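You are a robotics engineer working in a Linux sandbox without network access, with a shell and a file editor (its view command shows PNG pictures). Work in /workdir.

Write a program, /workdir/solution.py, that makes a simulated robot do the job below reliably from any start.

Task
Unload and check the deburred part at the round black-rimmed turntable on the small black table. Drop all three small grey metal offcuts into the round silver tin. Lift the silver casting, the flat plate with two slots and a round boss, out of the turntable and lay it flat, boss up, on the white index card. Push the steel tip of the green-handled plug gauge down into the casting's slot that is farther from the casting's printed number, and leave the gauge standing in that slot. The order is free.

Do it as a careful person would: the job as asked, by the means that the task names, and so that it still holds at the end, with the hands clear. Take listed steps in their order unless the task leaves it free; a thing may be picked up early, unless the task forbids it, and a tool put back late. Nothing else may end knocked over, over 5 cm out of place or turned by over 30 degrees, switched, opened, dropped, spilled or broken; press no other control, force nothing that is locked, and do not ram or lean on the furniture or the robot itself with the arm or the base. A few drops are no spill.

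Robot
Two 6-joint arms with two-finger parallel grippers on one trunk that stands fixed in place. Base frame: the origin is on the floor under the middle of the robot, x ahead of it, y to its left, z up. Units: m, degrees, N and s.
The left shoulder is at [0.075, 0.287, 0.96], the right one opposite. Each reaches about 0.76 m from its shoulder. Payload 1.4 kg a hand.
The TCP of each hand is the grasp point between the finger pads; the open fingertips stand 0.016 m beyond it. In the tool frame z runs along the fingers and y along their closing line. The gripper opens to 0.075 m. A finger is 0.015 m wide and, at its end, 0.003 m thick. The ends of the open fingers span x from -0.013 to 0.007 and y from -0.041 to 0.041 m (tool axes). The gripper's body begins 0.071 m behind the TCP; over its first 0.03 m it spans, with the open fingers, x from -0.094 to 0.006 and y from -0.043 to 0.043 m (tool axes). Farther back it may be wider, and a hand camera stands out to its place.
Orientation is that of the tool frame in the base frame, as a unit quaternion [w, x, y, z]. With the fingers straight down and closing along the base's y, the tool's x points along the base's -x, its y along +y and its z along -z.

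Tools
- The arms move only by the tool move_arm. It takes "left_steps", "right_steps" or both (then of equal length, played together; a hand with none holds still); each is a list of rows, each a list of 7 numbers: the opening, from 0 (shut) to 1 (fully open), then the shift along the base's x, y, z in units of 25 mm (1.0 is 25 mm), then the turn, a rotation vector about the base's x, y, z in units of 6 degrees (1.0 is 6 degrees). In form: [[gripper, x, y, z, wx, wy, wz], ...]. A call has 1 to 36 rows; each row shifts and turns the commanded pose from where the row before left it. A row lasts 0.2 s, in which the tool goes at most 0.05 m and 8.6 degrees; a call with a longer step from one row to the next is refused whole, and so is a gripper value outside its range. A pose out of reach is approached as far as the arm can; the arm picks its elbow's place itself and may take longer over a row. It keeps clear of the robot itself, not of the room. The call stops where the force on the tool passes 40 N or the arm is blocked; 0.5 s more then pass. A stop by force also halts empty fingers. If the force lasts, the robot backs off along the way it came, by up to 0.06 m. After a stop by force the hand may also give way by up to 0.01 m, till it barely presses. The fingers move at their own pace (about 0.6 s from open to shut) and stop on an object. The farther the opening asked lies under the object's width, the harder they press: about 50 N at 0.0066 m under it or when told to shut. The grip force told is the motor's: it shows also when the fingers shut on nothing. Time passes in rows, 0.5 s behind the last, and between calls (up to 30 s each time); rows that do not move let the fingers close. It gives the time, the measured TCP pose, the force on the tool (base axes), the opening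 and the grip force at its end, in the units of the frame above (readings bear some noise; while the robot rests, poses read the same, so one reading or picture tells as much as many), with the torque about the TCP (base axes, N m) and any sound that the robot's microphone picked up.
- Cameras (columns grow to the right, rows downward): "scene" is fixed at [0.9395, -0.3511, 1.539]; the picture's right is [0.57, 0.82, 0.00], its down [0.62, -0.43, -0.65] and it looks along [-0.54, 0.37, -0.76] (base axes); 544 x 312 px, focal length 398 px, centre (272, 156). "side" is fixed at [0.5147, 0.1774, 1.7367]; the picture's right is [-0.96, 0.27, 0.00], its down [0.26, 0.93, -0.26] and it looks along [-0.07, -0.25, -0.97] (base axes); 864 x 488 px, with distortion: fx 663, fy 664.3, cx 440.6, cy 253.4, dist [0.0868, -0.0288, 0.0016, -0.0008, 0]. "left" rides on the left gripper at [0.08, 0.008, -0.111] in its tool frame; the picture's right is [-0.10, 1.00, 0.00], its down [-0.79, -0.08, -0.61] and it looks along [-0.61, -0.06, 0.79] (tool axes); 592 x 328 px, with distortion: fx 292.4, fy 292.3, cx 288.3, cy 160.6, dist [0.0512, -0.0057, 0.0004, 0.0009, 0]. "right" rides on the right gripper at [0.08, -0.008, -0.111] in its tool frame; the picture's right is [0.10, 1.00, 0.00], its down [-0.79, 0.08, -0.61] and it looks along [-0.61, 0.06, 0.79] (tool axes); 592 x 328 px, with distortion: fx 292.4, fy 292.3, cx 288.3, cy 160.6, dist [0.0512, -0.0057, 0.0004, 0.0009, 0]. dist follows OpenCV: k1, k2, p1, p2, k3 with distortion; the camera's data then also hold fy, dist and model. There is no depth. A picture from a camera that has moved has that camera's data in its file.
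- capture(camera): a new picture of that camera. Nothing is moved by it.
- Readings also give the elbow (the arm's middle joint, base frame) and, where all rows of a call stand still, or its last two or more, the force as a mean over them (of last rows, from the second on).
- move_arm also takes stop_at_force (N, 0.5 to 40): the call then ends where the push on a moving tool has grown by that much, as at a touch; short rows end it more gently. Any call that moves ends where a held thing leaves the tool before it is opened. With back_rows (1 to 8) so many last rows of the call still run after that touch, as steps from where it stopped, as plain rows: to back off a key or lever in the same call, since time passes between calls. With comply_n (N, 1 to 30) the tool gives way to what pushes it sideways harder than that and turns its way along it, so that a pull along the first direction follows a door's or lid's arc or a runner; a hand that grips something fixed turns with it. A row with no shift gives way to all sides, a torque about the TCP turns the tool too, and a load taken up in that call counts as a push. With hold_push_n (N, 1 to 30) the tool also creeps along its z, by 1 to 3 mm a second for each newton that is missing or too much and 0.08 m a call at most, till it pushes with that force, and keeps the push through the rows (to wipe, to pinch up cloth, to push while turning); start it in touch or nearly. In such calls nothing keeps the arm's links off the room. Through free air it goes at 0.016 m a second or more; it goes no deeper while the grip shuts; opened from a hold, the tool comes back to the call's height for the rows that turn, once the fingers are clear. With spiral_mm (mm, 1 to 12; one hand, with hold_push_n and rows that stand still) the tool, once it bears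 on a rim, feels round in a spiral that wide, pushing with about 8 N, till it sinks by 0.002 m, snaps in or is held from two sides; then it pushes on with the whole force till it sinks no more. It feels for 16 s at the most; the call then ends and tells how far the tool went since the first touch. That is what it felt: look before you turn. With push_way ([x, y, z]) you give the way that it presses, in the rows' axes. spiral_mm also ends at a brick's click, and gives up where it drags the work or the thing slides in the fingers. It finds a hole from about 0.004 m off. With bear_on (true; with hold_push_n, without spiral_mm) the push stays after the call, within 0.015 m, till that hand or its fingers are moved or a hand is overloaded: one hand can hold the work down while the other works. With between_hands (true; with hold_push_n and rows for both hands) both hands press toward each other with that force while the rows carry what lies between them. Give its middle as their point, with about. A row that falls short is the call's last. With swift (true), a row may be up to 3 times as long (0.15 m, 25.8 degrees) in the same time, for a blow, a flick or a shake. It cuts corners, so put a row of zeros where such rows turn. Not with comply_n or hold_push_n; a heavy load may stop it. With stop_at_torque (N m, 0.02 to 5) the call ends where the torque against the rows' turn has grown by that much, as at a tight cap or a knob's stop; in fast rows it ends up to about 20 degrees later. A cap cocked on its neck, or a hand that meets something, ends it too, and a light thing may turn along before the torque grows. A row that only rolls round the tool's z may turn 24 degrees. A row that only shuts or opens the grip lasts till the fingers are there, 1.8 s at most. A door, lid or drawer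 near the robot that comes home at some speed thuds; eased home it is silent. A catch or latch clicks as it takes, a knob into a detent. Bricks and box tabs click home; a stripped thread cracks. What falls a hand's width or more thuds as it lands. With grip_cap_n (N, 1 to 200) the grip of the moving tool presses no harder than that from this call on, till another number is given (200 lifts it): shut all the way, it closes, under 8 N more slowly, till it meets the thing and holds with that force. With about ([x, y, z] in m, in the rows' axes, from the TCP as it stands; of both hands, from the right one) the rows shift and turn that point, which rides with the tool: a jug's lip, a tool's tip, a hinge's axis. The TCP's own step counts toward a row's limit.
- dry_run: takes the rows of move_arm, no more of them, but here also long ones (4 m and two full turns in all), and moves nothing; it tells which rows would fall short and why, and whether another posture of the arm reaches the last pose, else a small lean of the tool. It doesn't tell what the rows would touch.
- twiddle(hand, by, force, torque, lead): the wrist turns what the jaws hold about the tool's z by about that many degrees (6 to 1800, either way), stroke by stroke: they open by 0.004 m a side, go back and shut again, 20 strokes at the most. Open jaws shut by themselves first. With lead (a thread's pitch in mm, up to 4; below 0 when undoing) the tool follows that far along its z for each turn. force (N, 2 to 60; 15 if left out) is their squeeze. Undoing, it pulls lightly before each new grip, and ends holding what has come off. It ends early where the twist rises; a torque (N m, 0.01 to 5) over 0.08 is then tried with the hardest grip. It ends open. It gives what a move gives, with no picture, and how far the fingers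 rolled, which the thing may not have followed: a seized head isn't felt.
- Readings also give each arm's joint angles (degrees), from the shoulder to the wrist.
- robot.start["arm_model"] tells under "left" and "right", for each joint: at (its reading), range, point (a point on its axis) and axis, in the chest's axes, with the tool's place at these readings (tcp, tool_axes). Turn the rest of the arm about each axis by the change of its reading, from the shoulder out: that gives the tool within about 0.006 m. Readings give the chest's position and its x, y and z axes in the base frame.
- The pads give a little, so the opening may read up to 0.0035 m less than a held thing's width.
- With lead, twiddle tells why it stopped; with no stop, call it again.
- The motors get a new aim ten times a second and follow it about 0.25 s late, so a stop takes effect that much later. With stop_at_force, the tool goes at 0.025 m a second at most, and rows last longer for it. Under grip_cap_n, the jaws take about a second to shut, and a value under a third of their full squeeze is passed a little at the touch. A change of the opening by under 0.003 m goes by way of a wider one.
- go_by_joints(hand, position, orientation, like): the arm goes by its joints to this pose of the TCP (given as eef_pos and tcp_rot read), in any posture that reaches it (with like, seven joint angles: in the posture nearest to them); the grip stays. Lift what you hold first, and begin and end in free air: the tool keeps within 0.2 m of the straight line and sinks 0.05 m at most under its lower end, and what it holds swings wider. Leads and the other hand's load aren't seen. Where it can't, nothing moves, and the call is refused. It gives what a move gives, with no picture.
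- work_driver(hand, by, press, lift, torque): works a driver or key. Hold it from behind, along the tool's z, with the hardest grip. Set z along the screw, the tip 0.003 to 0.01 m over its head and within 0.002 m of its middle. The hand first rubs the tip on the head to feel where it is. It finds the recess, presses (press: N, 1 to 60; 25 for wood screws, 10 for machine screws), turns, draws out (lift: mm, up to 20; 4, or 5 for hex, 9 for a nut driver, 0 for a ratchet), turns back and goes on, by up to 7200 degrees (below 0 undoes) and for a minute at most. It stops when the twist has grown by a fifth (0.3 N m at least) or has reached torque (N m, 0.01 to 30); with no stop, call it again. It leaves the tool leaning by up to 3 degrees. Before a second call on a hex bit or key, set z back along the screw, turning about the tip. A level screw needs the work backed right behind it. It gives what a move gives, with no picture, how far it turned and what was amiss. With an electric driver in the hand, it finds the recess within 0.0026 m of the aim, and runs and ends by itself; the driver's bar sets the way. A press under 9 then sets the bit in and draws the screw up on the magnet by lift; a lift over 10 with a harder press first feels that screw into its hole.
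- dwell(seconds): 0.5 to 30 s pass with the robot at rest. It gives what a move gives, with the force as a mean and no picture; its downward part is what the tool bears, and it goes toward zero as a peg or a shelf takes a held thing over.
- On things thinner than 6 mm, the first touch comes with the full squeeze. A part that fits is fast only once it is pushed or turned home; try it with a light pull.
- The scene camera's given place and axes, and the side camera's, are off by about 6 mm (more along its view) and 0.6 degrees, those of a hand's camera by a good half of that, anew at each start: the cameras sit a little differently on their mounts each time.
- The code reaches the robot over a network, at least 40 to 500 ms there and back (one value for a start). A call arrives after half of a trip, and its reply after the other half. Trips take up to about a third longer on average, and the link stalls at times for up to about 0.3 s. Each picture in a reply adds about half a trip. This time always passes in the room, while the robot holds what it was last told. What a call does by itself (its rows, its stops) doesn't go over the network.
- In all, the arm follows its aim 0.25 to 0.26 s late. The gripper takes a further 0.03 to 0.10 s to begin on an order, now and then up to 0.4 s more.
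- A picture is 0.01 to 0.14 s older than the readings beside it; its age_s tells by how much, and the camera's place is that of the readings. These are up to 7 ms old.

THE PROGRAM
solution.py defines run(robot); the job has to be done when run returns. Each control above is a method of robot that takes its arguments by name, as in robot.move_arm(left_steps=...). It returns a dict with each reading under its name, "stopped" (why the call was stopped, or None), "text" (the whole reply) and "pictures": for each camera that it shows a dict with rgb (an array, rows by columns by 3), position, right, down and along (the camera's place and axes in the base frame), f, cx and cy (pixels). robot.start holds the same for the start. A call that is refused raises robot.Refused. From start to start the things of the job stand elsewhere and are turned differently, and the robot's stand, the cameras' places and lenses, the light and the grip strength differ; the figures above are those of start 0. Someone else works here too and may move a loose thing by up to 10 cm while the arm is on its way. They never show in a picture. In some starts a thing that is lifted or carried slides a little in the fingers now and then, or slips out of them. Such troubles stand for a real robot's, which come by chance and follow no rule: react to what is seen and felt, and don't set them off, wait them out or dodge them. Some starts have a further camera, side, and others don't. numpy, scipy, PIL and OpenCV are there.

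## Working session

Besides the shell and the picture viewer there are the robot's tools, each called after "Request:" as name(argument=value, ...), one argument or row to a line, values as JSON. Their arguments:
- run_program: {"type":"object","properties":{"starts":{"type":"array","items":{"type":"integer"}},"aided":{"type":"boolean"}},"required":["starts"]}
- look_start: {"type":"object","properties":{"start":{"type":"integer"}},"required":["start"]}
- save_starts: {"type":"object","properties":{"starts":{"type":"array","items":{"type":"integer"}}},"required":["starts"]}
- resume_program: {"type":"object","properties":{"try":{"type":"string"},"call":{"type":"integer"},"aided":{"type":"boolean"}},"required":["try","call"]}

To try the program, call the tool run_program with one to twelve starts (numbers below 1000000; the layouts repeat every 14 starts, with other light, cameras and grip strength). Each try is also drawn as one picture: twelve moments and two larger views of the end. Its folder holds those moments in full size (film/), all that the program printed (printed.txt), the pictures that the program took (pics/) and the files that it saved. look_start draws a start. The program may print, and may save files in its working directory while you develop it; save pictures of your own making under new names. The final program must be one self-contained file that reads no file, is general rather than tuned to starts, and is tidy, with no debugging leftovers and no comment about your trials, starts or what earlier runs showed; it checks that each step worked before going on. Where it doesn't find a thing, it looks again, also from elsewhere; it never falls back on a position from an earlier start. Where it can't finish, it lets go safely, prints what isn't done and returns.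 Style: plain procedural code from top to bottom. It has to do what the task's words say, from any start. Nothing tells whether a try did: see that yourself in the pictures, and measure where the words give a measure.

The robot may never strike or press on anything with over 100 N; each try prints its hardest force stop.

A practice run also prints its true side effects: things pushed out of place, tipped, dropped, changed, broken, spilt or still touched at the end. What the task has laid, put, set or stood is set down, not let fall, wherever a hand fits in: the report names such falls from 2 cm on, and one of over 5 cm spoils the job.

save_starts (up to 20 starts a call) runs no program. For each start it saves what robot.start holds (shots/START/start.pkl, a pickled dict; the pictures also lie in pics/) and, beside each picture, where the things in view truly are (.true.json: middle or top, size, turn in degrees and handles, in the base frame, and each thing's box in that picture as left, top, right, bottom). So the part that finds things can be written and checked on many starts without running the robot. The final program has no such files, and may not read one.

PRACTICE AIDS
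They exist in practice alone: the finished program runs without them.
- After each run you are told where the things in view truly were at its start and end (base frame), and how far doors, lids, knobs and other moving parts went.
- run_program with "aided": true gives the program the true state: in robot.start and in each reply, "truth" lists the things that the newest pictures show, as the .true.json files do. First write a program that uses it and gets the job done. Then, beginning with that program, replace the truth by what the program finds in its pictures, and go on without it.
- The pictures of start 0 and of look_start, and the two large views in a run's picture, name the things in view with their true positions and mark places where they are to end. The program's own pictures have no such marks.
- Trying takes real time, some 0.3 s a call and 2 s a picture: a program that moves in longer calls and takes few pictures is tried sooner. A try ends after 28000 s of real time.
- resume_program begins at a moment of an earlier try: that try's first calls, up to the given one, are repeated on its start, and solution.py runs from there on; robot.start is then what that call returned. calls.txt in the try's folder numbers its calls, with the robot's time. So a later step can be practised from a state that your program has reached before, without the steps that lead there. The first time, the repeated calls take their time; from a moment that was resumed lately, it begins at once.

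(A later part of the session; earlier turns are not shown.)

```bash
cd /workdir && sed -n 381,700p src/5_*.py; cat src/debug.py
```

```text
        return None
    grey = sample(view["tone"], pixels)[..., :3].mean(2)
    return cv2.morphologyEx(grey, cv2.MORPH_BLACKHAT, np.ones((11, 11))).mean() / grey.mean()


def read_number(cell):
    """Note on which side of the casting its number is printed, looking closer until that is clear."""
    corners = apply(one(cell, "casting")["T"], at_height(rectangle(0.011, 0, 0.03, 0.092), PLATE + 0.002))
    for arm, turn in [(None, 0), *product(cell["arms"].values(), (-40, 40))]:
        if arm:
            park(cell, other_arm(cell, arm))
            watch(cell, arm, corners, 0.2, turn=turn)
        pairs = [(ink(cell, view, 1), ink(cell, view, -1)) for view in all_views(cell)]
        left, right = np.sum([(0.004, 0.004), *(pair for pair in pairs if None not in pair)], 0)
        if max(left, right) > 3 * min(left, right):
            cell["number side"] = np.sign(left - right)
            return


# ---------------------------------------------------------------- gauge

GAUGE_OPENING = 0.036


def gauge_grip(facing, lean, from_tip, gap=0.0007):
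    """Where the lying gauge is in the tool frame when it is taken across its handle."""
    T = hand_pose(facing, lean)
    T = just_above_table(pose(apply(GAUGE_LYING, UP * from_tip) - 0.011 * T[:3, 2]) @ T, GAUGE_OPENING, gap)
    return np.linalg.inv(T) @ GAUGE_LYING


def slot_bottom(cell):
    """The middle of the slot that is farther from the number, on the card."""
    return one(cell, "casting")["T"] @ pose(SLOT * [1, -cell["number side"], 0])


def plan_insertion(cell, arm, grip, things):
    """The cost and the hand pose that best stands the gauge, held as given, in its slot."""
    def penalty(T):
        if not reaches(arm, T, raised(T, 0.04), backed_off(T, 0.04)):
            return np.inf
        return tightness(clearance(arm, T, GAUGE_OPENING, things), 0.005, 0.015)

    poses = [pose(slot_bottom(cell)[:3, 3]) @ turned("z", yaw) @ np.linalg.inv(grip) for yaw in range(0, 360, 6)]
    return best_option([(((joints_for(arm, T)[4:] / [25, 60]) ** 2).sum(), T) for T in poses], penalty)


def standing_grips(cell, things):
    """The grips from which the gauge can be stood in its slot, each with its cost and its arm."""
    options = []
    for arm in cell["arms"].values():
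        for facing, lean in [(180, lean) for lean in range(-45, -14, 5)] + [(0, 45), (0, 55)]:
            grip = gauge_grip(facing, lean, 0.071)
            cost = plan_insertion(cell, arm, grip, things[arm["side"]])[0] + ((abs(lean) - 35) / 15) ** 2
            if cost < np.inf:
                options.append((cost, arm, grip))
    return options


def gauge_penalty(cell, arm, lying, grip, things):
    return grasp_penalty(cell, arm, lying @ np.linalg.inv(grip), GAUGE_OPENING, things[arm["side"]], 0.04)


def plan_gauge_grasp(cell, lying, grips, things):
    """The cost, the arm and the best of some grips for the gauge as it lies."""
    return best_option(grips, lambda arm, grip: gauge_penalty(cell, arm, lying, grip, things))


def turning_grips(cell, things):
    """The grips in which the gauge can be taken as it lies now, each with its cost and its arm."""
    options = []
    for arm, facing, lean, from_tip, gap in product(cell["arms"].values(), (0, 180), range(-24, 49, 12),
                                                    (0.042, 0.055, 0.07), (0.0007, 0.004)):
        grip = gauge_grip(facing, lean, from_tip, gap)
        cost = gauge_penalty(cell, arm, one(cell, "gauge")["T"], grip, things)
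        if cost < np.inf:
            options.append((cost + (lean / 25) ** 2 + abs(from_tip - 0.05) / 0.03 + 4 * (gap > 0.001), arm, grip))
    return options


def plan_gauge_turn(cell, grips, things):
    """An arm, a grip and a new place for the gauge, from which it can be taken in a standing grip."""
    centre, table, turning = middle(one(cell, "gauge")), one(cell, "table"), turning_grips(cell, things)
    if not grips or not turning:
        return None
    options, least = [], min(cost for cost, _, _ in grips)
    spots = plane_grid(centre - 0.3, centre + 0.3, 0, 0.015).reshape(-1, 3)
    for yaw in range(0, 360, 15):
        lying = turned("z", yaw) @ GAUGE_LYING
        margins = inside_table(table, spots[:, None] + apply(lying, [UP * 0, UP * 0.085])).min(1)
        costs = np.linalg.norm((spots - centre)[:, :2], axis=1) / 0.05 + np.maximum(0.012 - margins, 0) / 0.008
        options += [(costs[k], pose(spots[k]) @ lying) for k in np.flatnonzero(margins > 0.004)]
    grips = [(cost - least, arm, grip) for cost, arm, grip in grips if cost < least + 1.2]

    def penalty(lying):
        if not any(range_left(arm, lying @ np.linalg.inv(grip)) > 2 for _, arm, grip in grips):
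            return np.inf
        total = tightness(depth_outside(apply(lying, SURFACES["gauge"]), things["left"][1:]).min(), 0.005, 0.015)
        for choice in (grips, turning):
            if total < np.inf:
                total += plan_gauge_grasp(cell, lying, choice, things)[0]
        return total

    plan = best_option(options, penalty)[1]
    return plan and (*plan_gauge_grasp(cell, *plan, turning, things)[1], *plan)


def turn_gauge(cell, arm, grip, lying):
    """Lay the gauge down in a new place, keeping it low over the table; tells whether it was taken."""
    gauge = one(cell, "gauge")
    park(cell, other_arm(cell, arm))
    if not take(cell, arm, gauge, gauge["T"] @ np.linalg.inv(grip), GAUGE_OPENING, 0.04):
        return False
    if lift(cell, arm, 0.02):
        goal = lying @ np.linalg.inv(arm["grip"])
        goal = goal if reaches(arm, goal) else lying @ np.linalg.inv(grip)
        if go(cell, arm, raised(goal, 0.02), low=True) and lower(cell, arm, goal):
            leave(cell, arm)
        put_back(cell, arm)
    return True


def watch_slot(cell, arm, grip, grasp):
    """Set the other hand to look along the slot, clear of the arm that will bring the gauge."""
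    plan = plan_insertion(cell, arm, grip, low_obstacles(cell, arm, one(cell, "gauge")))[1] or []
    hands = [hand for T in plan for hand in (T, raised(T, 0.04), backed_off(T, 0.04))] + [backed_off(grasp, 0.02)]
    targets = apply(slot_bottom(cell), [(x, 0, z) for x in (-0.02, 0, 0.02) for z in (0.017, 0.035, 0.055)])
    post_watcher(cell, arm, targets, 0.2, [part for hand in hands for part in arm_body(arm, hand)],
                 along=heading(slot_bottom(cell)[:3, 0]))


def measure_gauge(cell, arm):
    """Find the held gauge against the casting itself; fails if either is not where it should be."""
    if not arm["held"]:
        return False
    casting, views = one(cell, "casting"), all_views(cell)
    if support(views, [casting], others(cell, casting))[0] < LEAST_SUPPORT["casting"]:
        casting["sure"] = False
        return False
    for view in views:
        fit([view], [casting], [(view, view["T"], spread(1, 0.2))], (1.5, 1), others(cell, casting))
    return measure_load(cell, arm, views)


def tip_in_slot(cell):
    """The end of the gauge's tip, measured from the bottom of its slot."""
    return apply(np.linalg.inv(slot_bottom(cell)), one(cell, "gauge")["T"][:3, 3])


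def hand_for_tip(cell, arm, tip):
    """The hand pose that holds the gauge upright with its tip at a place measured from the slot's bottom."""
    gauge = one(cell, "gauge")["T"]
    axis = np.cross(gauge[:3, 2], UP)
    step = np.r_[apply(slot_bottom(cell), tip) - gauge[:3, 3], unit(axis) * np.radians(tilt(gauge))]
    return nudge(true_pose(arm), step, gauge[:3, 3])


def line_up_gauge(cell, arm):
    """Bring the held gauge upright just over the middle of its slot, correcting by what is seen."""
    plan = plan_insertion(cell, arm, arm["grip"], low_obstacles(cell, arm))[1]
    if not plan or not go(cell, arm, raised(*plan, PLATE + 0.02), low=True) or not measure_gauge(cell, arm):
        return False
    for height in (0.008, 0.003, 0.003, 0.003):
        move_straight(cell, arm, hand_for_tip(cell, arm, UP * (PLATE + height)), 0.004, within=0.0008)
        if not measure_gauge(cell, arm):
            return False
        if height < 0.005 and abs(tip_in_slot(cell)[1]) < 0.0015 and tilt(arm["held"]["T"]) < 2.5:
            break
    return True


def push_gauge_home(cell, arm):
    """Feel for the slot with the tip and push it down; tells whether the gauge stands upright on the bottom."""
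    for across in (0, 0.002, -0.002, 0.004, -0.004, 0.006, -0.006):
        move_straight(cell, arm, hand_for_tip(cell, arm, (0, across, PLATE - 0.007)), 0.001)
        if not arm["held"] or tip_in_slot(cell)[2] < PLATE - 0.004:
            break
    for depth in (0.004, -0.006, -0.001, -0.001, -0.001):
        if not measure_gauge(cell, arm) or tip_in_slot(cell)[2] > PLATE - 0.002:
            return False
        move_straight(cell, arm, hand_for_tip(cell, arm, tip_in_slot(cell) * [1, 1, 0] + UP * depth), 0.002)
        if depth == -0.001 and measure_gauge(cell, arm) and tip_in_slot(cell)[2] < 0.003 and tilt(arm["held"]["T"]) < 3:
            return True
    return False


def insert_gauge(cell, arm, grip):
    """Take the gauge in a standing grip and leave it in its slot, or else where it was."""
    gauge = one(cell, "gauge")
    grasp = gauge["T"] @ np.linalg.inv(grip)
    watch_slot(cell, arm, grip, grasp)
    if not take(cell, arm, gauge, grasp, GAUGE_OPENING, 0.04) or not lift(cell, arm, 0.03):
        return
    for _ in range(3):
        if line_up_gauge(cell, arm) and push_gauge_home(cell, arm):
            leave(cell, arm)
        if arm["held"]:
            move_straight(cell, arm, raised(true_pose(arm), max(PLATE + 0.02 - tip_in_slot(cell)[2], 0)), 0.004)
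        if not (arm["held"] and look_for(cell, "casting") and casting_is_placed(cell)):
            break
        watch_slot(cell, arm, arm["grip"], true_pose(arm))
    put_back(cell, arm)


def gauge_is_standing(cell):
    if not is_known(cell, "casting", "gauge"):
        return False
    along, across, height = np.abs(tip_in_slot(cell))
    return tilt(one(cell, "gauge")["T"]) < 10 and along < 0.025 and across < 0.005 and height < 0.006


def stand_gauge(cell):
    """Stand the gauge in the casting on the card, after turning it on the table if no good grip reaches it."""
    if casting_is_placed(cell):
        read_number(cell)
    patience = 5
    for _ in range(8):
        if not casting_is_placed(cell) or not look_for(cell, "gauge") or gauge_is_standing(cell):
            return
        gauge = one(cell, "gauge")
        things = {side: low_obstacles(cell, arm, gauge) for side, arm in cell["arms"].items()}
        grips = standing_grips(cell, things)
        cost, plan = plan_gauge_grasp(cell, gauge["T"], grips, things)
        turn = cost > patience and plan_gauge_turn(cell, grips, things)
        if turn:
            patience += 4 * turn_gauge(cell, *turn)
        elif plan:
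            insert_gauge(cell, *plan)
        else:
            survey(cell)


# ---------------------------------------------------------------- the job

STEPS = [(clear_offcuts, offcuts_are_cleared, "not all three offcuts are in the tin"),
         (place_casting, casting_is_placed, "the casting does not lie flat on the card"),
         (stand_gauge, gauge_is_standing, "the gauge does not stand in the slot farther from the number")]


def room(table):
    """Further things to keep clear of: the trunk's beam, the bench to the left, the pins round the turntable."""
    return [dict(kind="room", model=model([], [prism(*block)]), T=T) for block, T in (
        ((rectangle(30, 0, 280, 900), 0, 870), np.eye(4)),
        ((rectangle(0, 550, 2000, 500), -700, 700), table["T"]),
        ((circle(0, 0, 97), 0, 58), table["T"]))]


def set_up(robot):
    """The state of the work: both arms, the fixed cameras and the things found."""
    start = robot.start
    cell = {"robot": robot, "arms": {}, "cameras": {}, "things": [], "room": [], "surveys": 0, "number side": 1,
            "offcuts left": 3, "drop spots": [], "failed grasps": np.zeros((0, 4, 4))}
    for side, y in (("left", 0.3), ("right", -0.3)):
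        cell["arms"][side] = dict(
            side=side, base=np.array(start["chest position"]) + [0.06, y, 0], opening=FULL_OPENING,
            held=None, grip=None, load=0, load_point=np.zeros(3), friction=FRICTION, way=np.zeros(6),
            samples=[], errors=ERROR_USUAL, seen_at=np.zeros((0, 4, 4)), local_errors=np.zeros((0, 6)))
    take_readings(cell, start)
    for side, arm in cell["arms"].items():
        arm.update(command=arm["read"], mount=camera_mount(arm, start["pictures"][side]))
    return cell


def look_for_table(cell):
    """Find the table and what is on it with the fixed cameras, helped by the hands' if need be."""
    pictures, arms, helpers = cell["robot"].start["pictures"], cell["arms"].values(), []
    views = {name: make_view(pictures[name]) for name in ("scene", "side") if name in pictures}
    for _ in range(3):
        table = find_table([mask_arms(view, arms) for view in views.values()] + helpers)
        if table:
            cell.update(things=[table], room=room(table), cameras={name: view["T"] for name, view in views.items()})
            for kind in ("casting", "tin", "card", "gauge"):
                find_again(cell, kind, list(views.values()))
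            for thing in all_of(cell, "casting"):
                thing["sure"] = False
            return True
        for arm in arms:
            move_straight(cell, arm, pose((0.04, 0, 0.01)) @ true_pose(arm) @ turned("y", -6), 0.02)
        helpers = [dict(capture(cell, arm["side"]), T=true_pose(arm) @ arm["mount"]) for arm in arms]
        views = {name: capture(cell, name) for name in views}
    return False


def run(robot):
    cell = set_up(robot)
    if not look_for_table(cell):
        print("Nothing is done: the table with the turntable was not found.")
        return
    for _ in range(3):
        survey(cell)
        for step, is_done, _ in STEPS:
            if not is_done(cell):
                step(cell)
        for arm in cell["arms"].values():
            park(cell, arm)
        all_in_place(cell, fixed_views(cell))
        left_open = [complaint for _, is_done, complaint in STEPS if not is_done(cell)]
        if not left_open:
            print("Done: the offcuts are in the tin, the casting is on the card, the gauge stands in its slot.")
            return
    print("Not done: " + "; ".join(left_open) + ".")


# ================= debug hooks
import pickle, time, traceback, sys, copy
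np.set_printoptions(precision=1, suppress=True, linewidth=220, legacy='1.25')
DBG = dict(calls=0, clock=0, pics=0, truth=None, depth=0, log=[], t0=time.time(), cell=None, moves=[])
NAMES={'finished casting':'casting','index card':'card','offcut tin':'tin','sprue offcut':'offcut','plug gauge':'gauge'}
DBGF=open('dbg.txt','w')
def P(*a): print('[%d]'%DBG['calls'], ' '*DBG['depth'], *a, file=DBGF, flush=True)
def mm(s): return '%s %s'%(np.array(s[:3])*1e3, np.degrees(s[3:]))
class Proxy:
    def __init__(s, r):
        s.r=r; s.start=r.start; s.Refused=r.Refused
        if OPT.get('noside') and 'pictures' in s.start: s.start['pictures'].pop('side',None)
    def __getattr__(s, n):
        def f(**k):
            r=getattr(s.r,n)(**k); DBG['calls']+=1; DBG['clock']=r.get('clock',DBG['clock'])
            if r.get('truth'): DBG['truth']=r['truth']
            if n!='capture':
                extra=[l for l in r['text'].split('\n') if not l.startswith(('left_','right_','clock','chest')) and 'joints allow' not in l and not l.strip().startswith('stops so far') and l.strip()]
                if r['stopped'] or extra: P('!!',' | '.join(extra)[:300])
                DBG['moves'].append((DBG['calls'],k,{a:b for a,b in r.items() if a not in('text','truth','pictures')}))
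            return r
        return f
def strip(cell):
    def th(t): return t and {k:v for k,v in t.items() if k!='model'}
    c={k:v for k,v in cell.items() if k not in('robot','things','arms','room')}
    c['things']=[th(t) for t in cell['things']]; c['room']=cell['room']
    c['arms']={s:dict(a,held=next((i for i,t in enumerate(cell['things']) if t is a['held']),None)) for s,a in cell['arms'].items()}
    return copy.deepcopy(c)
def unstrip(c,robot):
    c=copy.deepcopy(c); c['robot']=robot
    for t in c['things']: t['model']=MODELS[t['kind']]
    for a in c['arms'].values(): a['held']=None if a['held'] is None else c['things'][a['held']]
    return c
def centre_of(t): return apply(t['T'],UP*.023) if t['kind']=='casting' else apply(t['T'],UP*.025) if t['kind']=='tin' else middle(t)
def vs_truth(t):
    if not DBG['truth'] or 'offset' not in DBG: return ''
    c=[(np.array(x['centre'])+DBG['offset'],x) for x in DBG['truth'] if NAMES.get(x['name'])==t['kind']]
    if not c: return 'unseen'
    p,x=min(c,key=lambda c:np.linalg.norm(c[0]-centre_of(t)))
    return 'err%s yaw %.0f/%s tilt %.1f/%s'%((centre_of(t)-p)*1e3,heading(t['T'][:3,0]),x['yaw'],tilt(t['T']),x['tilt'])
def show(cell):
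    for t in cell['things']: P('  .',t['kind'],(centre_of(t)*1e3).round(),'sure' if t['sure'] else 'UNSURE','%.2f'%t.get('support',0),vs_truth(t))
def trace(name, after=None, before=None):
    f=globals()[name]
    def g(*a,**k):
        if before: before(*a,**k)
        DBG['depth']+=1
        try: r=f(*a,**k)
        finally: DBG['depth']-=1
        if after: after(r,*a,**k)
        else: P(name,'->',r if isinstance(r,(bool,np.bool_,type(None),float,int)) else type(r).__name__)
        return r
    globals()[name]=g
def t_view(v,cell,arm):
    e=hand_error(arm,arm['read']); DBG['pics']+=1
    sup=' '.join('%s %.2f/%d'%(t['kind'][:3],*s) for t in cell['things'] for s in [support([v],[t],others(cell,t))] if s[1]>3)
    P('view',arm['side'],'e',mm(e),'d',mm(e-DBG['e0']),'' if len(arm['samples'])>DBG['n0'] else 'NOT REGISTERED',sup)
    DBG['log'].append(dict(call=DBG['calls'],cam=arm['side'],T=v['T'],K=v['K'],valid=np.packbits(v['valid']),cell=strip(cell),truth=DBG['truth']))
def b_view(cell,arm): DBG['e0']=hand_error(arm,arm['read']); DBG['n0']=len(arm['samples'])
def t_fixed(vs,cell):
    for k,(n,v) in enumerate(zip(cell['cameras'],vs)):
        DBG['log'].append(dict(call=DBG['calls']-len(vs)+1+k,cam=n,T=v['T'],K=v['K'],valid=np.packbits(v['valid']),cell=strip(cell),truth=DBG['truth']))
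def t_move(name):
    def t(r,cell,arm,goal,*a,**k):
        if OPT.get('verbose') or not r: P(name,arm['side'],r,'n',DBG['calls']-DBG['c0'+name],'to',(goal[:3,3]*1e3).round(),'miss',mm(step_between(goal,true_pose(arm))),'F',arm['force'],'w %.1f'%(arm['width']*1e3))
    trace(name,t,lambda *a,**k:DBG.__setitem__('c0'+name,DBG['calls']))
def t_setup(r,cell):
    DBG['cell']=cell; robot=cell['robot']
    c=[x for x in robot.start.get('truth') or [] if x['name']=='finished casting']; DBG['truth']=robot.start.get('truth')
    if c: DBG['offset']=one(cell,'table')['T'][:3,3]-[c[0]['centre'][0]+.0015,c[0]['centre'][1]+.0005,.74]; P('offset',DBG['offset']*1e3)
    for a in cell['arms'].values(): P('mount',a['mount'][:3,3]*1e3)
def checkpoint(name):
    def b(cell,*a,**k):
        P('>>',name); DBG['log'].append(dict(call=DBG['calls'],mark=name,cell=strip(cell),offset=DBG.get('offset')))
    return b
trace('hand_view',t_view,b_view); trace('fixed_views',t_fixed); trace('look_for_table',t_setup)
t_move('travel'); t_move('move_straight')
trace('survey',lambda r,cell,*a,**k:(P('survey'),show(cell)),checkpoint('survey'))
trace('confirm',lambda r,cell,t,v,*a: (not r or OPT.get('verbose')) and P('confirm' if r else 'MISSING',t['kind'],'%.2f/%d'%support(v,[t],others(cell,t)),vs_truth(t)))
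trace('all_in_place',lambda r,cell,v: r or (P('MOVED'),show(cell)))
trace('find_again',lambda r,cell,kind,*a,**k: (cell['surveys'] or not is_known(cell,kind)) and P('find_again',kind,is_known(cell,kind),one(cell,kind) and vs_truth(one(cell,kind))))
trace('read_number',lambda r,cell: P('number side',cell['number side']))
trace('ink',lambda r,cell,v,side: r is None or P('ink',side,'%.3f'%r))
trace('measure_gauge',lambda r,cell,arm: P('tip',r,tip_in_slot(cell)*1e3,'tilt %.1f'%tilt(one(cell,'gauge')['T']),'casting',vs_truth(one(cell,'casting'))))
trace('take',lambda r,cell,arm,t,*a,**k: P('take',t['kind'],r,'w %.1f'%(arm['width']*1e3),vs_truth(t),'F',arm['force']))
def pose_txt(T): return '%s az %.0f lean %.0f side %.0f'%((T[:3,3]*1e3).round(),heading(T[:3,1])-90,np.degrees(np.arcsin(-T[2,0])),np.degrees(np.arcsin(T[2,1])))
def t_plan(name):
    def t(r,*a,**k):
        DBG['planning']-=1
        def txt(x): return [txt(y) for y in x] if isinstance(x,(list,tuple)) else x['side'] if isinstance(x,dict) else pose_txt(x) if getattr(x,'shape',0)==(4,4) else round(float(x),3) if isinstance(x,float) else str(x)
        if not DBG['planning'] and (name not in('plan_insertion',) or DBG['depth']>2): P(name,'%.1fs'%(time.time()-DBG['tp']),txt(r))
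    def b(*a,**k):
        if not DBG['planning']: DBG['tp']=time.time()
        DBG['planning']+=1
    DBG['planning']=0; trace(name,t,b)
for n in list(globals()):
    if n.startswith('plan_'): t_plan(n)
trace('measure_load',lambda r,cell,arm,views,*a,**k: P('measure_load',r,'sup',['%.2f/%d'%support([v],[arm['held']],others(cell,arm['held'])) for v in views],vs_truth(arm['held']),'grip',mm(step_between(DBG['g0'],arm['grip'])),'w %.1f'%(arm['width']*1e3)),lambda cell,arm,*a,**k:DBG.__setitem__('g0',arm['grip']))
for n in ('approach','lower','leave','line_up_gauge','push_gauge_home'): trace(n)
trace('put_back',lambda *a:0,lambda cell,arm: arm['held'] and P('PUT BACK'))
trace('drop_in_tin',lambda r,cell,arm:P('left',cell['offcuts left']))
for n in ('clear_offcuts','place_casting','stand_gauge','set_down_casting','insert_gauge','turn_gauge'):
    if n in globals(): trace(n,lambda *a:0,checkpoint(n))
STEPS=[(globals()[a.__name__],b,c) for a,b,c in STEPS]
_run=run
def run(robot):
    robot=Proxy(robot)
    try:
        if 'experiment' in globals(): experiment(robot)
        else: _run(robot)
    except Exception: traceback.print_exc(file=sys.stdout); traceback.print_exc(file=DBGF)
    finally:
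        if DBG['cell']: DBG['log'].append(dict(call=DBG['calls'],mark='end',cell=strip(DBG['cell']),offset=DBG.get('offset')))
        pickle.dump(dict(log=DBG['log'],moves=DBG['moves']),open('log.pkl','wb')); P('clock %.0fs real %.0fs cpu %.0fs'%(DBG['clock'],time.time()-DBG['t0'],time.process_time()))
```

```bash
cd /workdir && cat lg.sh ev.sh; ls runs | tail -12; W=200 ./lg.sh 15 2 150 260 'view|ink'
```

```text
#!/bin/bash
# lg.sh RUN START lo hi [exclude-regex]
awk -v lo=$3 -v hi=$4 '{n=substr($1,2)+0; if(n>=lo&&n<=hi)print}' runs/$(printf %03d $1)_start$2/dbg.txt | grep -vE "${5:-zzzz}" | sed 's/  */ /g; s/\[ /[/g; s/ \]/]/g; s/move_straight/ms/; s/the commanded pose is now the measured one//' | cut -c1-${W:-175}
#!/bin/bash
# ev.sh RUN [starts] -> unusual events
for d in runs/$(printf %03d $1)_start${2:-*}; do echo "== $d $(tail -1 $d/dbg.txt | cut -c1-80)"; grep -E "!!|False|MISSING|MOVED|NOT REG|PUT BACK|>> survey|Error|None$" $d/dbg.txt | grep -v "leave ->" | tail -n +2 | sed 's/  */ /g' | cut -c1-${W:-150} | head -${N:-14}; done
011_start0
012_start0
013_start0
014_start0
015_start0
015_start1
015_start13
015_start2
015_start3
015_start5
015_start8
015_start9
[150] confirm casting 0.84/642 err[-0.6 -1.2 0.9] yaw -75/-75.0 tilt 0.4/0
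[150] leave -> None
[150] >> stand_gauge
[154] number side 1.0
[154] plan_gauge_grasp 0.1s [7.052, ['right', '[-39. 0. 70.] az 0 lean 35 side 0']]
[154] plan_gauge_turn 11.3s ['right', '[-41. 0. 20.] az 0 lean 78 side 0', '[517. -286. 747.] az -60 lean -90 side 0']
[154] >> turn_gauge
[155] travel left True n 1 to [270. 195. 980.] miss [-2.1 2.2 -2.3] [0.2 0.2 -0.] F [1.6 -1.1 -0.1] w 74.5
[156] travel right True n 1 to [483. -252. 798.] miss [-0.8 0.6 0.3] [0. -0.1 -0.] F [-3.8 0.3 0.1] w 60.8
[160] confirm card 0.78/75 err[-8.5 -5.8 -0.8] yaw 105/-85.0 tilt 0.2/0
[160] MOVED
[160] . table [623. 65. 740.] sure 0.00 unseen
[160] . casting [543. -135. 766.] sure 0.85 err[-0.6 -1.2 0.9] yaw -75/-75.0 tilt 0.4/0
[160] . tin [465. -18. 764.] sure 0.63 err[-0.2 1. -0.6] yaw -2/-135.0 tilt 0.1/0
[160] . card [533. -140. 740.] sure 0.97 err[-8.5 -5.8 -0.8] yaw 105/-85.0 tilt 0.2/0
[160] . gauge [489. -252. 747.] sure 0.52 err[-1.7 -0.1 0.] yaw -68/-85.0 tilt 90.0/90
[160] approach -> False
[160] take gauge False w 35.7 err[-1.7 -0.1 0.] yaw -68/-85.0 tilt 90.0/90 F [-1.6 0.6 0.8]
[160] plan_gauge_grasp 0.1s [7.052, ['right', '[-39. 0. 70.] az 0 lean 35 side 0']]
[160] plan_gauge_turn 26.7s ['right', '[-54. 0. -0.] az 0 lean 78 side 0', '[517. -286. 747.] az -60 lean -90 side 0']
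[160] >> turn_gauge
[161] travel right True n 1 to [483. -252. 798.] miss [0.7 -0.6 1.1] [-0.2 -0. 0.1] F [-7.1 -1. 0.8] w 35.7
[164] confirm gauge 0.77/94 err[-1.9 0.4 0.] yaw -97/-85.0 tilt 90.0/90
[165] ms right True n 1 to [480. -252. 778.] miss [-0.1 0.4 0.9] [0. -0.1 -0.2] F [6.5 -0.3 -1.2] w 35.7
[166] confirm gauge 0.75/103 err[-1.9 1.3 0.] yaw -118/-85.0 tilt 90.0/90
[167] ms right True n 1 to [478. -251. 758.] miss [0.4 -0.8 0.3] [0.1 0.3 -0.] F [-2.7 -0.2 1.6] w 35.7
[167] approach -> True
[168] take gauge True w 14.8 err[-1.9 1.3 0.] yaw -118/-85.0 tilt 90.0/90 F [0.3 -1. 1.7]
[169] ms right True n 1 to [479. -252. 778.] miss [0.9 -1.1 -4.3] [-0.1 -0.3 -0.] F [5.2 0.7 -2.1] w 14.8
[172] measure_load True sup ['0.65/72', '0.35/5', '0.40/10'] err[-0.8 0.8 -1.9] yaw -169/-85.0 tilt 92.0/90 grip [-1.3 -0. 0.8] [-0.3 -2.1 0.1] w 14.8
[173] travel right True n 1 to [490. -242. 781.] miss [-2.6 0.5 -2.5] [-0.3 0.2 0.5] F [5.6 -0.7 -1.9] w 14.8
[174] ms right True n 1 to [490. -242. 776.] miss [1.5 -0.2 2.3] [-0. -0.6 -0.] F [-3.8 0.5 0.1] w 14.8
[177] measure_load True sup ['0.60/75', '0.00/0', '0.00/0'] err[0.6 0.5 -3.9] yaw 130/-150.0 tilt 92.4/88 grip [-0.3 0.3 0.2] [0.4 -1.7 -0.4] w 14.8
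[181] ms right True n 4 to [490. -242. 768.] miss [0.8 -0.1 1.6] [0.2 0.6 0.] F [-5. 0.6 0.6] w 14.8
[182] ms right True n 1 to [490. -242. 761.] miss [-0.6 1.3 1.2] [-0.1 0.3 0.1] F [0.8 -1.1 1.7] w 14.8
[182] lower -> True
[184] ms right True n 1 to [491. -245. 800.] miss [-4.3 1.6 0.2] [0.1 0.9 -0.2] F [1.6 -0.1 -1.7] w 35.9
[187] confirm gauge 0.75/94 err[-0.6 0.3 -1.4] yaw 111/-151.0 tilt 92.7/90
[187] leave -> None
[187] plan_gauge_grasp 0.2s [0.936, ['right', '[57. -0. 53.] az -180 lean 55 side -0']]
[187] >> insert_gauge
[188] travel right True n 1 to [270. -420. 980.] miss [-2.5 2. 3.6] [-0.2 0.3 -0.7] F [3.7 -0.2 1.2] w 35.9
[188] plan_watch 3.8s ['[581. -24. 848.] az -72 lean 48 side 0']
[189] travel left True n 1 to [581. -24. 848.] miss [-0.8 -0.3 -3.] [0.9 0.6 0.1] F [-4.3 1.6 1.9] w 74.5
[190] travel right True n 1 to [471. -208. 795.] miss [-0.1 1.9 -1.] [-0.2 0.2 0.1] F [-3.3 -1.6 2.] w 35.9
[194] confirm gauge 0.77/92 err[-1.1 -0. -1.4] yaw 111/-151.0 tilt 92.7/90
[195] ms right True n 1 to [474. -214. 775.] miss [-0.1 0.4 0.5] [-0. 0.1 0.2] F [-0.5 2.2 0.1] w 35.9
[196] confirm gauge 0.80/94 err[-1. -1. -1.4] yaw 111/-151.0 tilt 92.7/90
[203] ms right True n 7 to [477. -221. 755.] miss [0. 0.3 1.4] [-0.3 -0.2 0.3] F [-5.8 2.2 7.4] w 35.6
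[203] approach -> True
[204] take gauge True w 14.7 err[-2. -1. -1.4] yaw 111/-152.0 tilt 92.7/90 F [-4.3 2.5 8.2]
[206] ms right True n 2 to [479. -220. 786.] miss [-2.3 1.2 -2.8] [1.4 0.5 -0.4] F [3. 1.9 -3.9] w 14.7
[209] measure_load True sup ['0.79/79', '0.54/22', '0.09/3'] err[-0.9 0.6 -1.8] yaw 143/-152.0 tilt 92.3/88 grip [0.3 0.1 0.6] [0.5 1.2 1.4] w 14.7
[209] plan_insertion 0.0s [0.01, ['[504. -121. 820.] az 25 lean 56 side -1']]
[211] travel right True n 2 to [504. -121. 855.] miss [0.6 -0.3 1.9] [0.5 -0.5 -0.2] F [2.5 -0.8 -1.9] w 14.7
[215] measure_load True sup ['0.57/56', '0.53/79', '0.21/12', '0.00/0'] err[2. 2.1 -0.5] yaw -156/112.0 tilt 1.2/4 grip [-0.2 -0.4 0.2] [0. -0.4 -0.5] w 14.7
[215] tip True [1.1 2.4 36.2] tilt 1.2 casting err[-0.6 -1.2 0.9] yaw -75/-75.0 tilt 0.4/0
[222] ms right True n 7 to [504. -121. 843.] miss [0.9 0.1 -1.] [-0.3 -0.5 -0.3] F [-2.9 -1.4 0.8] w 14.7
[226] measure_load True sup ['0.56/59', '0.52/82', '0.30/12', '0.00/0'] err[1.7 1. -1.] yaw -157/111.0 tilt 2.7/4 grip [0.3 -2.1 -1.2] [1.9 0.8 -1.3] w 14.7
[226] tip True [3.1 1.1 22.8] tilt 2.7 casting err[-0.6 -1.2 0.9] yaw -75/-75.0 tilt 0.4/0
[228] ms right True n 2 to [505. -122. 838.] miss [-0.1 -0.2 -0.2] [0.2 0.1 -0.2] F [0.7 1. 1.7] w 14.7
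[232] measure_load True sup ['0.48/60', '0.54/81', '0.35/11', '0.00/0'] err[1.6 1.4 -0.1] yaw -157/111.0 tilt 0.7/4 grip [0.2 0.3 0.1] [-0.7 0. 0.3] w 14.7
[232] tip True [-0.1 -0. 17.6] tilt 0.7 casting err[-0.6 -1.2 0.9] yaw -75/-75.0 tilt 0.4/0
[232] line_up_gauge -> True
[233] ms right True n 1 to [504. -122. 828.] miss [2.7 1.6 5.9] [0.4 -1.2 0.2] F [-0.1 -1.1 3.2] w 14.7
[234] ms right True n 1 to [506. -121. 828.] miss [2.7 0.4 6.1] [0.3 -1.1 -0.1] F [-3.8 -2. 2.2] w 14.7
[235] ms right True n 1 to [502. -122. 828.] miss [5.4 3.2 5.7] [0.7 -1.8 0.3] F [0. -0.8 3.8] w 14.7
[236] ms right True n 1 to [508. -121. 828.] miss [2.9 0.7 6.4] [0.5 -1.3 0.2] F [-4. -0.9 1.6] w 14.7
[237] ms right True n 1 to [501. -123. 828.] miss [4.2 2.5 6.5] [0.5 -1.5 0.2] F [3. 1.1 -0.8] w 14.7
[238] ms right True n 1 to [510. -120. 828.] miss [2.2 1.2 6.3] [0.4 -1.2 0.1] F [-4.2 -0.9 2.1] w 14.7
[239] ms right True n 1 to [499. -123. 828.] miss [3.4 2.9 5.6] [0.4 -1.3 0.3] F [3.5 0.4 -1.5] w 14.7
[243] measure_load True sup ['0.63/60', '0.56/80', '0.55/11', '0.00/0'] err[0.1 0.2 0.8] yaw -157/112.0 tilt 5.0/5 grip [-0.9 1.1 -0.2] [-0.3 -3.3 2.2] w 14.7
[243] tip True [-3.2 0.1 14.7] tilt 5.0 casting err[-0.6 -1.2 0.9] yaw -75/-75.0 tilt 0.4/0
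[243] push_gauge_home -> False
[244] ms right True n 1 to [502. -120. 854.] miss [-1.2 -0.9 -1.5] [0.1 0.5 -0.] F [-0.4 0.1 -3.7] w 14.7
[244] plan_watch 5.0s ['[516. 16. 886.] az -87 lean 40 side 0']
[245] travel left True n 1 to [516. 16. 886.] miss [-1.3 -0.6 -8.1] [-0.2 0.8 0.1] F [6. -2.6 -0.8] w 74.5
[245] plan_insertion 0.0s [0.016, ['[507. -118. 820.] az 20 lean 53 side -1']]
[246] travel right True n 1 to [507. -118. 855.] miss [-2.1 0.9 -0.8] [-0.1 0.2 0.5] F [-3.9 -2.3 0.] w 14.7
[250] measure_load True sup ['0.63/42', '0.50/79', '0.49/11', '0.00/0'] err[-1.8 -0.1 0.2] yaw -161/107.0 tilt 2.4/1 grip [-0.8 -0.6 0.] [0.8 -1.8 -1.5] w 14.7
[250] tip True [-0.8 -1.3 35.] tilt 2.4 casting err[-0.6 -1.2 0.9] yaw -75/-75.0 tilt 0.4/0
[253] ms right True n 3 to [510. -119. 842.] miss [-0.1 0.4 -0.5] [-0.2 0.2 0.3] F [-2.4 -2. 0.7] w 14.7
[257] measure_load True sup ['0.66/43', '0.52/81', '0.53/11', '0.00/0'] err[-1.3 -0.6 0.7] yaw -160/108.0 tilt 1.0/1 grip [0.4 1. -0.3] [-0.4 0.7 0.] w 14.7
[257] tip True [-1.8 -1. 22.4] tilt 1.0 casting err[-0.6 -1.2 0.9] yaw -75/-75.0 tilt 0.4/0
```

```bash
cd /workdir && W=170 ./lg.sh 15 2 258 460 'view|ink|measure_load|confirm tin'; cat runs/015_start2/printed.txt | tail -20
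```

```text
[264] ms right True n 7 to [509. -120. 837.] miss [0.5 -0.3 -0.8] [0.1 -0.2 0.1] F [-2.5 -0.9 0.2] w 14.7
[268] tip True [0.2 0.6 17.1] tilt 0.6 casting err[-0.6 -1.2 0.9] yaw -75/-75.0 tilt 0.4/0
[268] line_up_gauge -> True
[269] ms right True n 1 to [510. -120. 827.] miss [3.5 1.1 7.4] [0.5 -1.3 -0.] F [-2.3 -0.1 3.8] w 14.7
[270] ms right True n 1 to [512. -119. 827.] miss [5.3 2. 7.3] [0.6 -1.1 -0.1] F [-3. 0. 4.2] w 14.7
[271] ms right True n 1 to [508. -120. 827.] miss [6.4 3.4 8.3] [0.9 -2. 0.1] F [3.7 1.6 -2.] w 14.7
[272] ms right True n 1 to [514. -119. 827.] miss [5.2 1.8 7.5] [0.7 -1.4 -0.2] F [-2.4 -0.4 2.9] w 14.7
[273] ms right True n 1 to [506. -121. 827.] miss [5.8 2.2 8.1] [0.7 -1.9 -0.] F [3.5 0.7 -2.1] w 14.7
[274] ms right True n 1 to [516. -118. 827.] miss [5.2 1.4 7.4] [0.7 -1.5 -0.1] F [-5.2 -0.7 2.7] w 14.7
[275] ms right True n 1 to [504. -121. 827.] miss [6.2 1.8 8.2] [0.8 -1.8 -0.3] F [3.3 1. -0.7] w 14.7
[279] tip True [1.4 3.6 16.] tilt 1.9 casting err[-0.6 -1.2 0.9] yaw -75/-75.0 tilt 0.4/0
[279] push_gauge_home -> False
[280] ms right True n 1 to [510. -120. 855.] miss [1.8 -0.6 1.5] [0. -0.5 -0.1] F [-0.2 -0.9 -3.1] w 14.7
[280] plan_watch 3.4s ['[482. 12. 886.] az -72 lean 40 side 0']
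[281] travel left True n 1 to [482. 12. 886.] miss [1.9 -0.9 2.6] [-0.2 -0.2 0.1] F [5.1 -1.8 1.4] w 74.5
[281] plan_insertion 0.0s [0.002, ['[509. -119. 820.] az 20 lean 52 side 1']]
[282] travel right True n 1 to [509. -119. 855.] miss [1.6 0.4 2.6] [0.2 -0.4 0.1] F [-1.9 -1.1 -4.3] w 14.7
[286] tip True [-0.8 1.7 37.1] tilt 1.0 casting err[-0.6 -1.2 0.9] yaw -75/-75.0 tilt 0.4/0
[293] ms right True n 7 to [508. -119. 843.] miss [0.8 -0.2 -0.9] [-0.1 -0.4 -0.4] F [-4.8 -1.6 0.] w 14.7
[297] tip True [0.9 1.4 23.] tilt 1.2 casting err[-0.6 -1.2 0.9] yaw -75/-75.0 tilt 0.4/0
[298] ms right True n 1 to [509. -120. 837.] miss [0.3 0.3 0.1] [-0.2 -0.2 0.1] F [-2.8 -0.5 0.6] w 14.7
[302] tip True [-1.4 0.3 17.9] tilt 0.5 casting err[-0.6 -1.2 0.9] yaw -75/-75.0 tilt 0.4/0
[302] line_up_gauge -> True
[303] ms right True n 1 to [509. -120. 828.] miss [-0.3 0.9 -1.2] [0.2 0.3 -0.1] F [0.2 -0.7 2.7] w 14.7
[307] tip True [1.2 0.4 6.7] tilt 1.2 casting err[-0.6 -1.2 0.9] yaw -75/-75.0 tilt 0.4/0
[308] ms right True n 1 to [509. -120. 824.] miss [0.2 0.2 -0.9] [0.1 -0. 0.1] F [-0.4 -0.3 1.8] w 14.7
[312] tip True [0.4 0.1 3.1] tilt 0.7 casting err[-0.6 -1.2 0.9] yaw -75/-75.0 tilt 0.4/0
[313] ms right True n 1 to [509. -121. 814.] miss [2.6 0.8 5.2] [0.6 -0.6 -0.2] F [-2.1 1.5 5.8] w 14.7
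[317] tip True [-1.6 5.8 -2.1] tilt 2.0 casting err[-4.6 -2.2 0.9] yaw -75/-78.0 tilt 0.4/0
[318] ms right True n 1 to [514. -118. 820.] miss [0.5 0.3 0.3] [0.5 -0.2 -0.] F [-3.6 -2.3 1.1] w 14.7
[322] tip False [-1.8 6.6 -0.8] tilt 0.5 casting err[-4.6 -2.2 0.9] yaw -75/-78.0 tilt 0.4/0
[326] tip False [-1.6 6.7 -0.7] tilt 0.5 casting err[-4.6 -2.2 0.9] yaw -75/-78.0 tilt 0.4/0
[326] push_gauge_home -> False
[327] ms right True n 1 to [514. -119. 856.] miss [2.1 -0.5 0.3] [-0.2 -0.2 -0.] F [0. -0.8 -3.9] w 14.7
[327] >> survey
[327] plan_watch 0.1s ['[449. 30. 859.] az -4 lean 8 side 0']
[328] travel left True n 1 to [449. 30. 859.] miss [-0.5 0.6 2.] [-0.1 0.3 0.1] F [-5.1 3.9 0.1] w 74.5
[329] plan_watch 4.1s ['[590. 107. 848.] az 12 lean 24 side 0']
[330] travel left True n 1 to [590. 107. 848.] miss [-0.2 -1.6 0.7] [-0. 0. -0.] F [-10.3 4. -0.5] w 74.5
[333] confirm casting 0.80/356 err[-0.2 -0.7 0.8] yaw -72/-72.0 tilt 0.4/0
[333] confirm card 0.22/17 err[-2.5 -1.8 -0.8] yaw 105/-79.0 tilt 0.2/0
[333] survey
[333] . table [623. 65. 740.] sure 0.00 unseen
[333] . casting [540. -137. 766.] sure 0.85 err[-0.2 -0.7 0.8] yaw -72/-72.0 tilt 0.4/0
[333] . tin [465. -18. 764.] sure 0.63 err[-0.2 1. -0.7] yaw 0/-135.0 tilt 0.1/0
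[333] . card [533. -140. 740.] sure 0.97 err[-2.5 -1.8 -0.8] yaw 105/-79.0 tilt 0.2/0
[333] . gauge [526. -112. 822.] UNSURE 0.52 err[0.2 2.1 -0.7] yaw -159/106.0 tilt 0.6/2
[333] plan_watch 2.7s ['[476. 22. 867.] az -73 lean 48 side 0']
[334] travel left True n 1 to [476. 22. 867.] miss [0.2 1.9 -3.5] [0.4 -0.3 0.1] F [2.9 -0.1 -1.3] w 74.5
[334] PUT BACK
[335] travel right True n 1 to [479. -220. 786.] miss [2.7 2.9 2.2] [1.7 1. -0.6] F [-1.6 -2.4 0.6] w 14.7
[336] ms right True n 1 to [479. -220. 771.] miss [0.3 0.4 0.4] [0.1 0.3 0.3] F [0.9 -0.1 0.] w 14.7
[344] ms right True n 4 to [477. -222. 763.] miss [-0.2 1.1 -0.3] [0.6 -0.1 0.3] F [1.7 0.8 -2.8] w 14.7
[345] ms right True n 1 to [477. -222. 756.] miss [2. 0.3 2.2] [0. -0.7 0.2] F [-1.9 -1.8 2.2] w 14.7
[345] lower -> True
[347] ms right True n 1 to [472. -211. 798.] miss [2.1 -0.7 1.] [0. -0.5 -0.] F [1.8 -0.6 -1.8] w 35.7
[351] confirm gauge 0.69/161 err[-1.3 0.6 0.3] yaw 137/-148.0 tilt 91.0/90
[351] leave -> None
[351] plan_gauge_grasp 0.0s [0.043, ['right', '[57. -0. 53.] az -180 lean 55 side -0']]
[351] >> insert_gauge
[352] travel right True n 1 to [270. -420. 980.] miss [3.4 0.2 4.1] [-0.6 0.4 -0.1] F [2.6 0.3 0.9] w 35.7
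[352] plan_watch 3.4s ['[561. 18. 897.] az -58 lean 32 side 0']
[353] travel left True n 1 to [561. 18. 897.] miss [0.1 -0.1 3.] [0.1 -0.6 -0.1] F [-7.3 4.6 -0.9] w 74.5
[354] travel right True n 1 to [473. -211. 798.] miss [3.1 3.1 -1.3] [0.1 -0.2 0.] F [-3.8 -4.3 3.] w 35.7
[358] confirm card 0.37/10 err[-2.5 -1.8 -0.8] yaw 105/-79.0 tilt 0.2/0
[358] confirm gauge 0.76/97 err[-1.5 0.8 0.3] yaw 137/-148.0 tilt 91.0/90
[359] ms right True n 1 to [476. -217. 777.] miss [-0.7 -3. -0.7] [0.1 0.3 -0.4] F [-0.8 0.2 2.3] w 35.7
[360] confirm gauge 0.77/96 err[-1.5 -0.4 0.3] yaw 136/-148.0 tilt 91.1/90
[361] ms right True n 1 to [480. -223. 757.] miss [-0.9 -1. -0.] [-0.2 0.1 0.2] F [-2.7 -0.7 1.1] w 35.7
[361] approach -> True
[362] take gauge True w 14.8 err[-0.5 0.6 0.3] yaw 136/-149.0 tilt 91.1/90 F [-2.4 -0.3 1.6]
[363] ms right True n 1 to [479. -224. 788.] miss [-1.8 0.4 -1.5] [0.1 0.3 0.2] F [3.4 2. -3.5] w 14.8
[366] plan_insertion 0.0s [0.0, ['[501. -123. 820.] az 22 lean 56 side -1']]
[367] travel right True n 1 to [501. -123. 855.] miss [-2. -1.5 -4.4] [-0.6 1.5 -0.2] F [-0.3 0.2 1.4] w 14.8
[371] tip True [1.7 -5.7 31.3] tilt 1.8 casting err[-0.2 -0.7 0.8] yaw -72/-72.0 tilt 0.4/0
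[378] ms right True n 7 to [503. -124. 842.] miss [0.8 -0. -0.7] [-0.3 0.2 0.4] F [-1.6 0.3 1.3] w 14.8
[382] tip True [0.4 0. 22.5] tilt 0.5 casting err[-0.2 -0.7 0.8] yaw -72/-72.0 tilt 0.4/0
[388] ms right True n 6 to [505. -123. 837.] miss [0.4 0.5 -0.1] [-0.2 -0.2 0.1] F [-2.8 -0.9 -0.4] w 14.8
[392] tip True [0.5 1.2 18.] tilt 0.6 casting err[-0.2 -0.7 0.8] yaw -72/-72.0 tilt 0.4/0
[392] line_up_gauge -> True
[393] ms right True n 1 to [505. -122. 827.] miss [-0.2 0.1 -0.] [-0. 0.2 0.1] F [-2.5 -1.7 1.2] w 14.8
[397] tip True [-0. 1.6 7.5] tilt 1.6 casting err[-0.2 -0.7 0.8] yaw -72/-72.0 tilt 0.4/0
[398] ms right True n 1 to [507. -122. 824.] miss [-0.3 -0.4 1.9] [-0. 0. -0.2] F [-3.8 0.3 1.3] w 14.8
[402] tip True [0.3 0.9 5.9] tilt 0.7 casting err[-0.2 -0.7 0.8] yaw -72/-72.0 tilt 0.4/0
[403] ms right True n 1 to [506. -123. 813.] miss [0.4 0.6 5.3] [-0. -0.5 0.2] F [-2.2 0.7 3.4] w 14.8
[407] tip True [-0.1 0.7 -0.1] tilt 0.2 casting err[-1.2 -0.7 0.8] yaw -72/-72.0 tilt 0.4/0
[408] ms right True n 1 to [507. -123. 818.] miss [0.1 -0. 1.2] [-0. -0.1 0.] F [-0.2 0.1 2.2] w 14.8
[412] tip True [-0.1 0.4 -0.2] tilt 0.7 casting err[-1.2 -0.7 0.8] yaw -72/-72.0 tilt 0.4/0
[412] push_gauge_home -> True
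[414] ms right True n 1 to [489. -131. 859.] miss [2.6 1.5 3.9] [0.4 -1. 0.] F [3.4 0.6 -1.7] w 35.7
[418] confirm gauge 0.68/127 err[-0.6 -0.9 0.] yaw -161/115.0 tilt 2.0/0
[418] leave -> None
[419] travel left True n 1 to [270. 195. 980.] miss [0.3 0.3 1.6] [0. -0.2 -0.1] F [2.4 -1.6 1.2] w 74.5
[420] travel right True n 1 to [270. -420. 980.] miss [4.1 2. 6.1] [0.1 -1.5 0.] F [1.6 -0.1 -1.1] w 35.7
[422] confirm card 0.37/12 err[-3.5 -1.8 -0.8] yaw 105/-79.0 tilt 0.2/0
[422] clock 824s real 2106s cpu 306s
Done: the offcuts are in the tin, the casting is on the card, the gauge stands in its slot.
```

```bash
cd /workdir && for d in runs/01[1-5]_start*; do echo "== $d"; grep -E "tip |line_up_gauge|push_gauge_home|move_straight" $d/dbg.txt | sed 's/  */ /g; s/\[ /[/g' | awk '/line_up_gauge -> True/{print "  last:", last; f=1; n=0; next} /tip /{last=$0; sub(/casting.*/,"",last); if(f){print "     after", n, "pushes:", last; f=0}} /move_straight/{if(f){n++; if(n==1){s=$0; sub(/.*miss/,"miss",s); print "     first:", s}}} /push_gauge_home/{print "    ", $0}'; done
```

```text
== runs/011_start0
== runs/012_start0
== runs/013_start0
== runs/014_start0
== runs/015_start0
  last: [188] tip True [-0.5 1.2 17.5] tilt 0.3 
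     first: miss [-0.7 -1.3 -1.4] [-0.2 0.2 0. ] F [-5.2 -4.7 0.5] w 14.4
     after 1 pushes: [192] tip True [1.4 -0.3 6.2] tilt 0.2 
     [218] push_gauge_home -> True
  last: [342] tip True [0.7 -4.1 17. ] tilt 2.8 
     first: miss [0.7 -2.2 4.6] [-0.6 -0.2 -0.1] F [0.2 -0.5 2.3] w 15.1
     after 2 pushes: [348] tip True [-1.7 3.6 10.8] tilt 1.0 
     [363] push_gauge_home -> True
== runs/015_start1
  last: [188] tip True [-2.1 -0.3 16.1] tilt 1.0 
     first: miss [-0.5 1.6 -0.5] [0.1 0.1 0. ] F [-4.3 -2. 1.5] w 14.8
     after 1 pushes: [193] tip True [-1.1 0.1 7.5] tilt 0.7 
     [208] push_gauge_home -> True
== runs/015_start13
  last: [259] tip True [2.6 0.8 16.7] tilt 0.8 
     first: miss [-0.1 0. 1.2] [-0.3 -0.2 0.1] F [-0.6 -0.5 1.5] w 14.5
     after 1 pushes: [264] tip True [1.2 0.4 9.3] tilt 0.5 
     [279] push_gauge_home -> True
== runs/015_start2
  last: [232] tip True [-0.1 -0. 17.6] tilt 0.7 
     first: miss [2.7 1.6 5.9] [0.4 -1.2 0.2] F [-0.1 -1.1 3.2] w 14.7
     after 7 pushes: [243] tip True [-3.2 0.1 14.7] tilt 5.0 
     [243] push_gauge_home -> False
  last: [268] tip True [0.2 0.6 17.1] tilt 0.6 
     first: miss [3.5 1.1 7.4] [0.5 -1.3 -0. ] F [-2.3 -0.1 3.8] w 14.7
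     after 7 pushes: [279] tip True [1.4 3.6 16. ] tilt 1.9 
     [279] push_gauge_home -> False
  last: [302] tip True [-1.4 0.3 17.9] tilt 0.5 
     first: miss [-0.3 0.9 -1.2] [0.2 0.3 -0.1] F [0.2 -0.7 2.7] w 14.7
     after 1 pushes: [307] tip True [1.2 0.4 6.7] tilt 1.2 
     [326] push_gauge_home -> False
  last: [392] tip True [0.5 1.2 18. ] tilt 0.6 
     first: miss [-0.2 0.1 -0. ] [-0. 0.2 0.1] F [-2.5 -1.7 1.2] w 14.8
     after 1 pushes: [397] tip True [-0. 1.6 7.5] tilt 1.6 
     [412] push_gauge_home -> True
== runs/015_start3
  last: [248] tip True [-0.1 0.1 18.3] tilt 1.3 
     first: miss [0.1 0.5 1. ] [0.2 -0.2 -0.1] F [-6.5 -2.9 0.8] w 14.8
     after 1 pushes: [253] tip True [-2.5 0.6 9. ] tilt 1.8 
     [268] push_gauge_home -> True
== runs/015_start5
  last: [186] tip True [0.5 -0.7 15.7] tilt 0.9 
     first: miss [2.2 -1.9 -0.1] [0. 0. -0.2] F [-6.5 -2.7 0.5] w 14.8
     after 1 pushes: [191] tip True [-1. 1.3 7.3] tilt 0.8 
     [206] push_gauge_home -> True
== runs/015_start8
  last: [183] tip True [-0.4 0.5 17.9] tilt 0.7 
     first: miss [2.7 1.6 7.6] [0.5 -0.9 -0.1] F [-6. -4.2 3. ] w 14.7
     after 7 pushes: [194] tip True [0.2 3.2 16.2] tilt 2.7 
     [194] push_gauge_home -> False
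  last: [223] tip True [0. 0.5 17.9] tilt 0.4 
     first: miss [-0.5 -1.1 -0.9] [-0.1 -0.1 -0.4] F [2.4 1.1 1.6] w 14.7
     after 1 pushes: [228] tip True [1.6 -0.3 7.3] tilt 0.1 
     [243] push_gauge_home -> True
== runs/015_start9
  last: [212] tip True [-0. 0.3 17.6] tilt 1.6 
     first: miss [-1. 1.2 2.2] [0.1 -0.2 0.1] F [-3.3 -1.5 1.4] w 14.7
     after 1 pushes: [217] tip True [-0.4 -0.1 10.7] tilt 1.1 
     [232] push_gauge_home -> True
```

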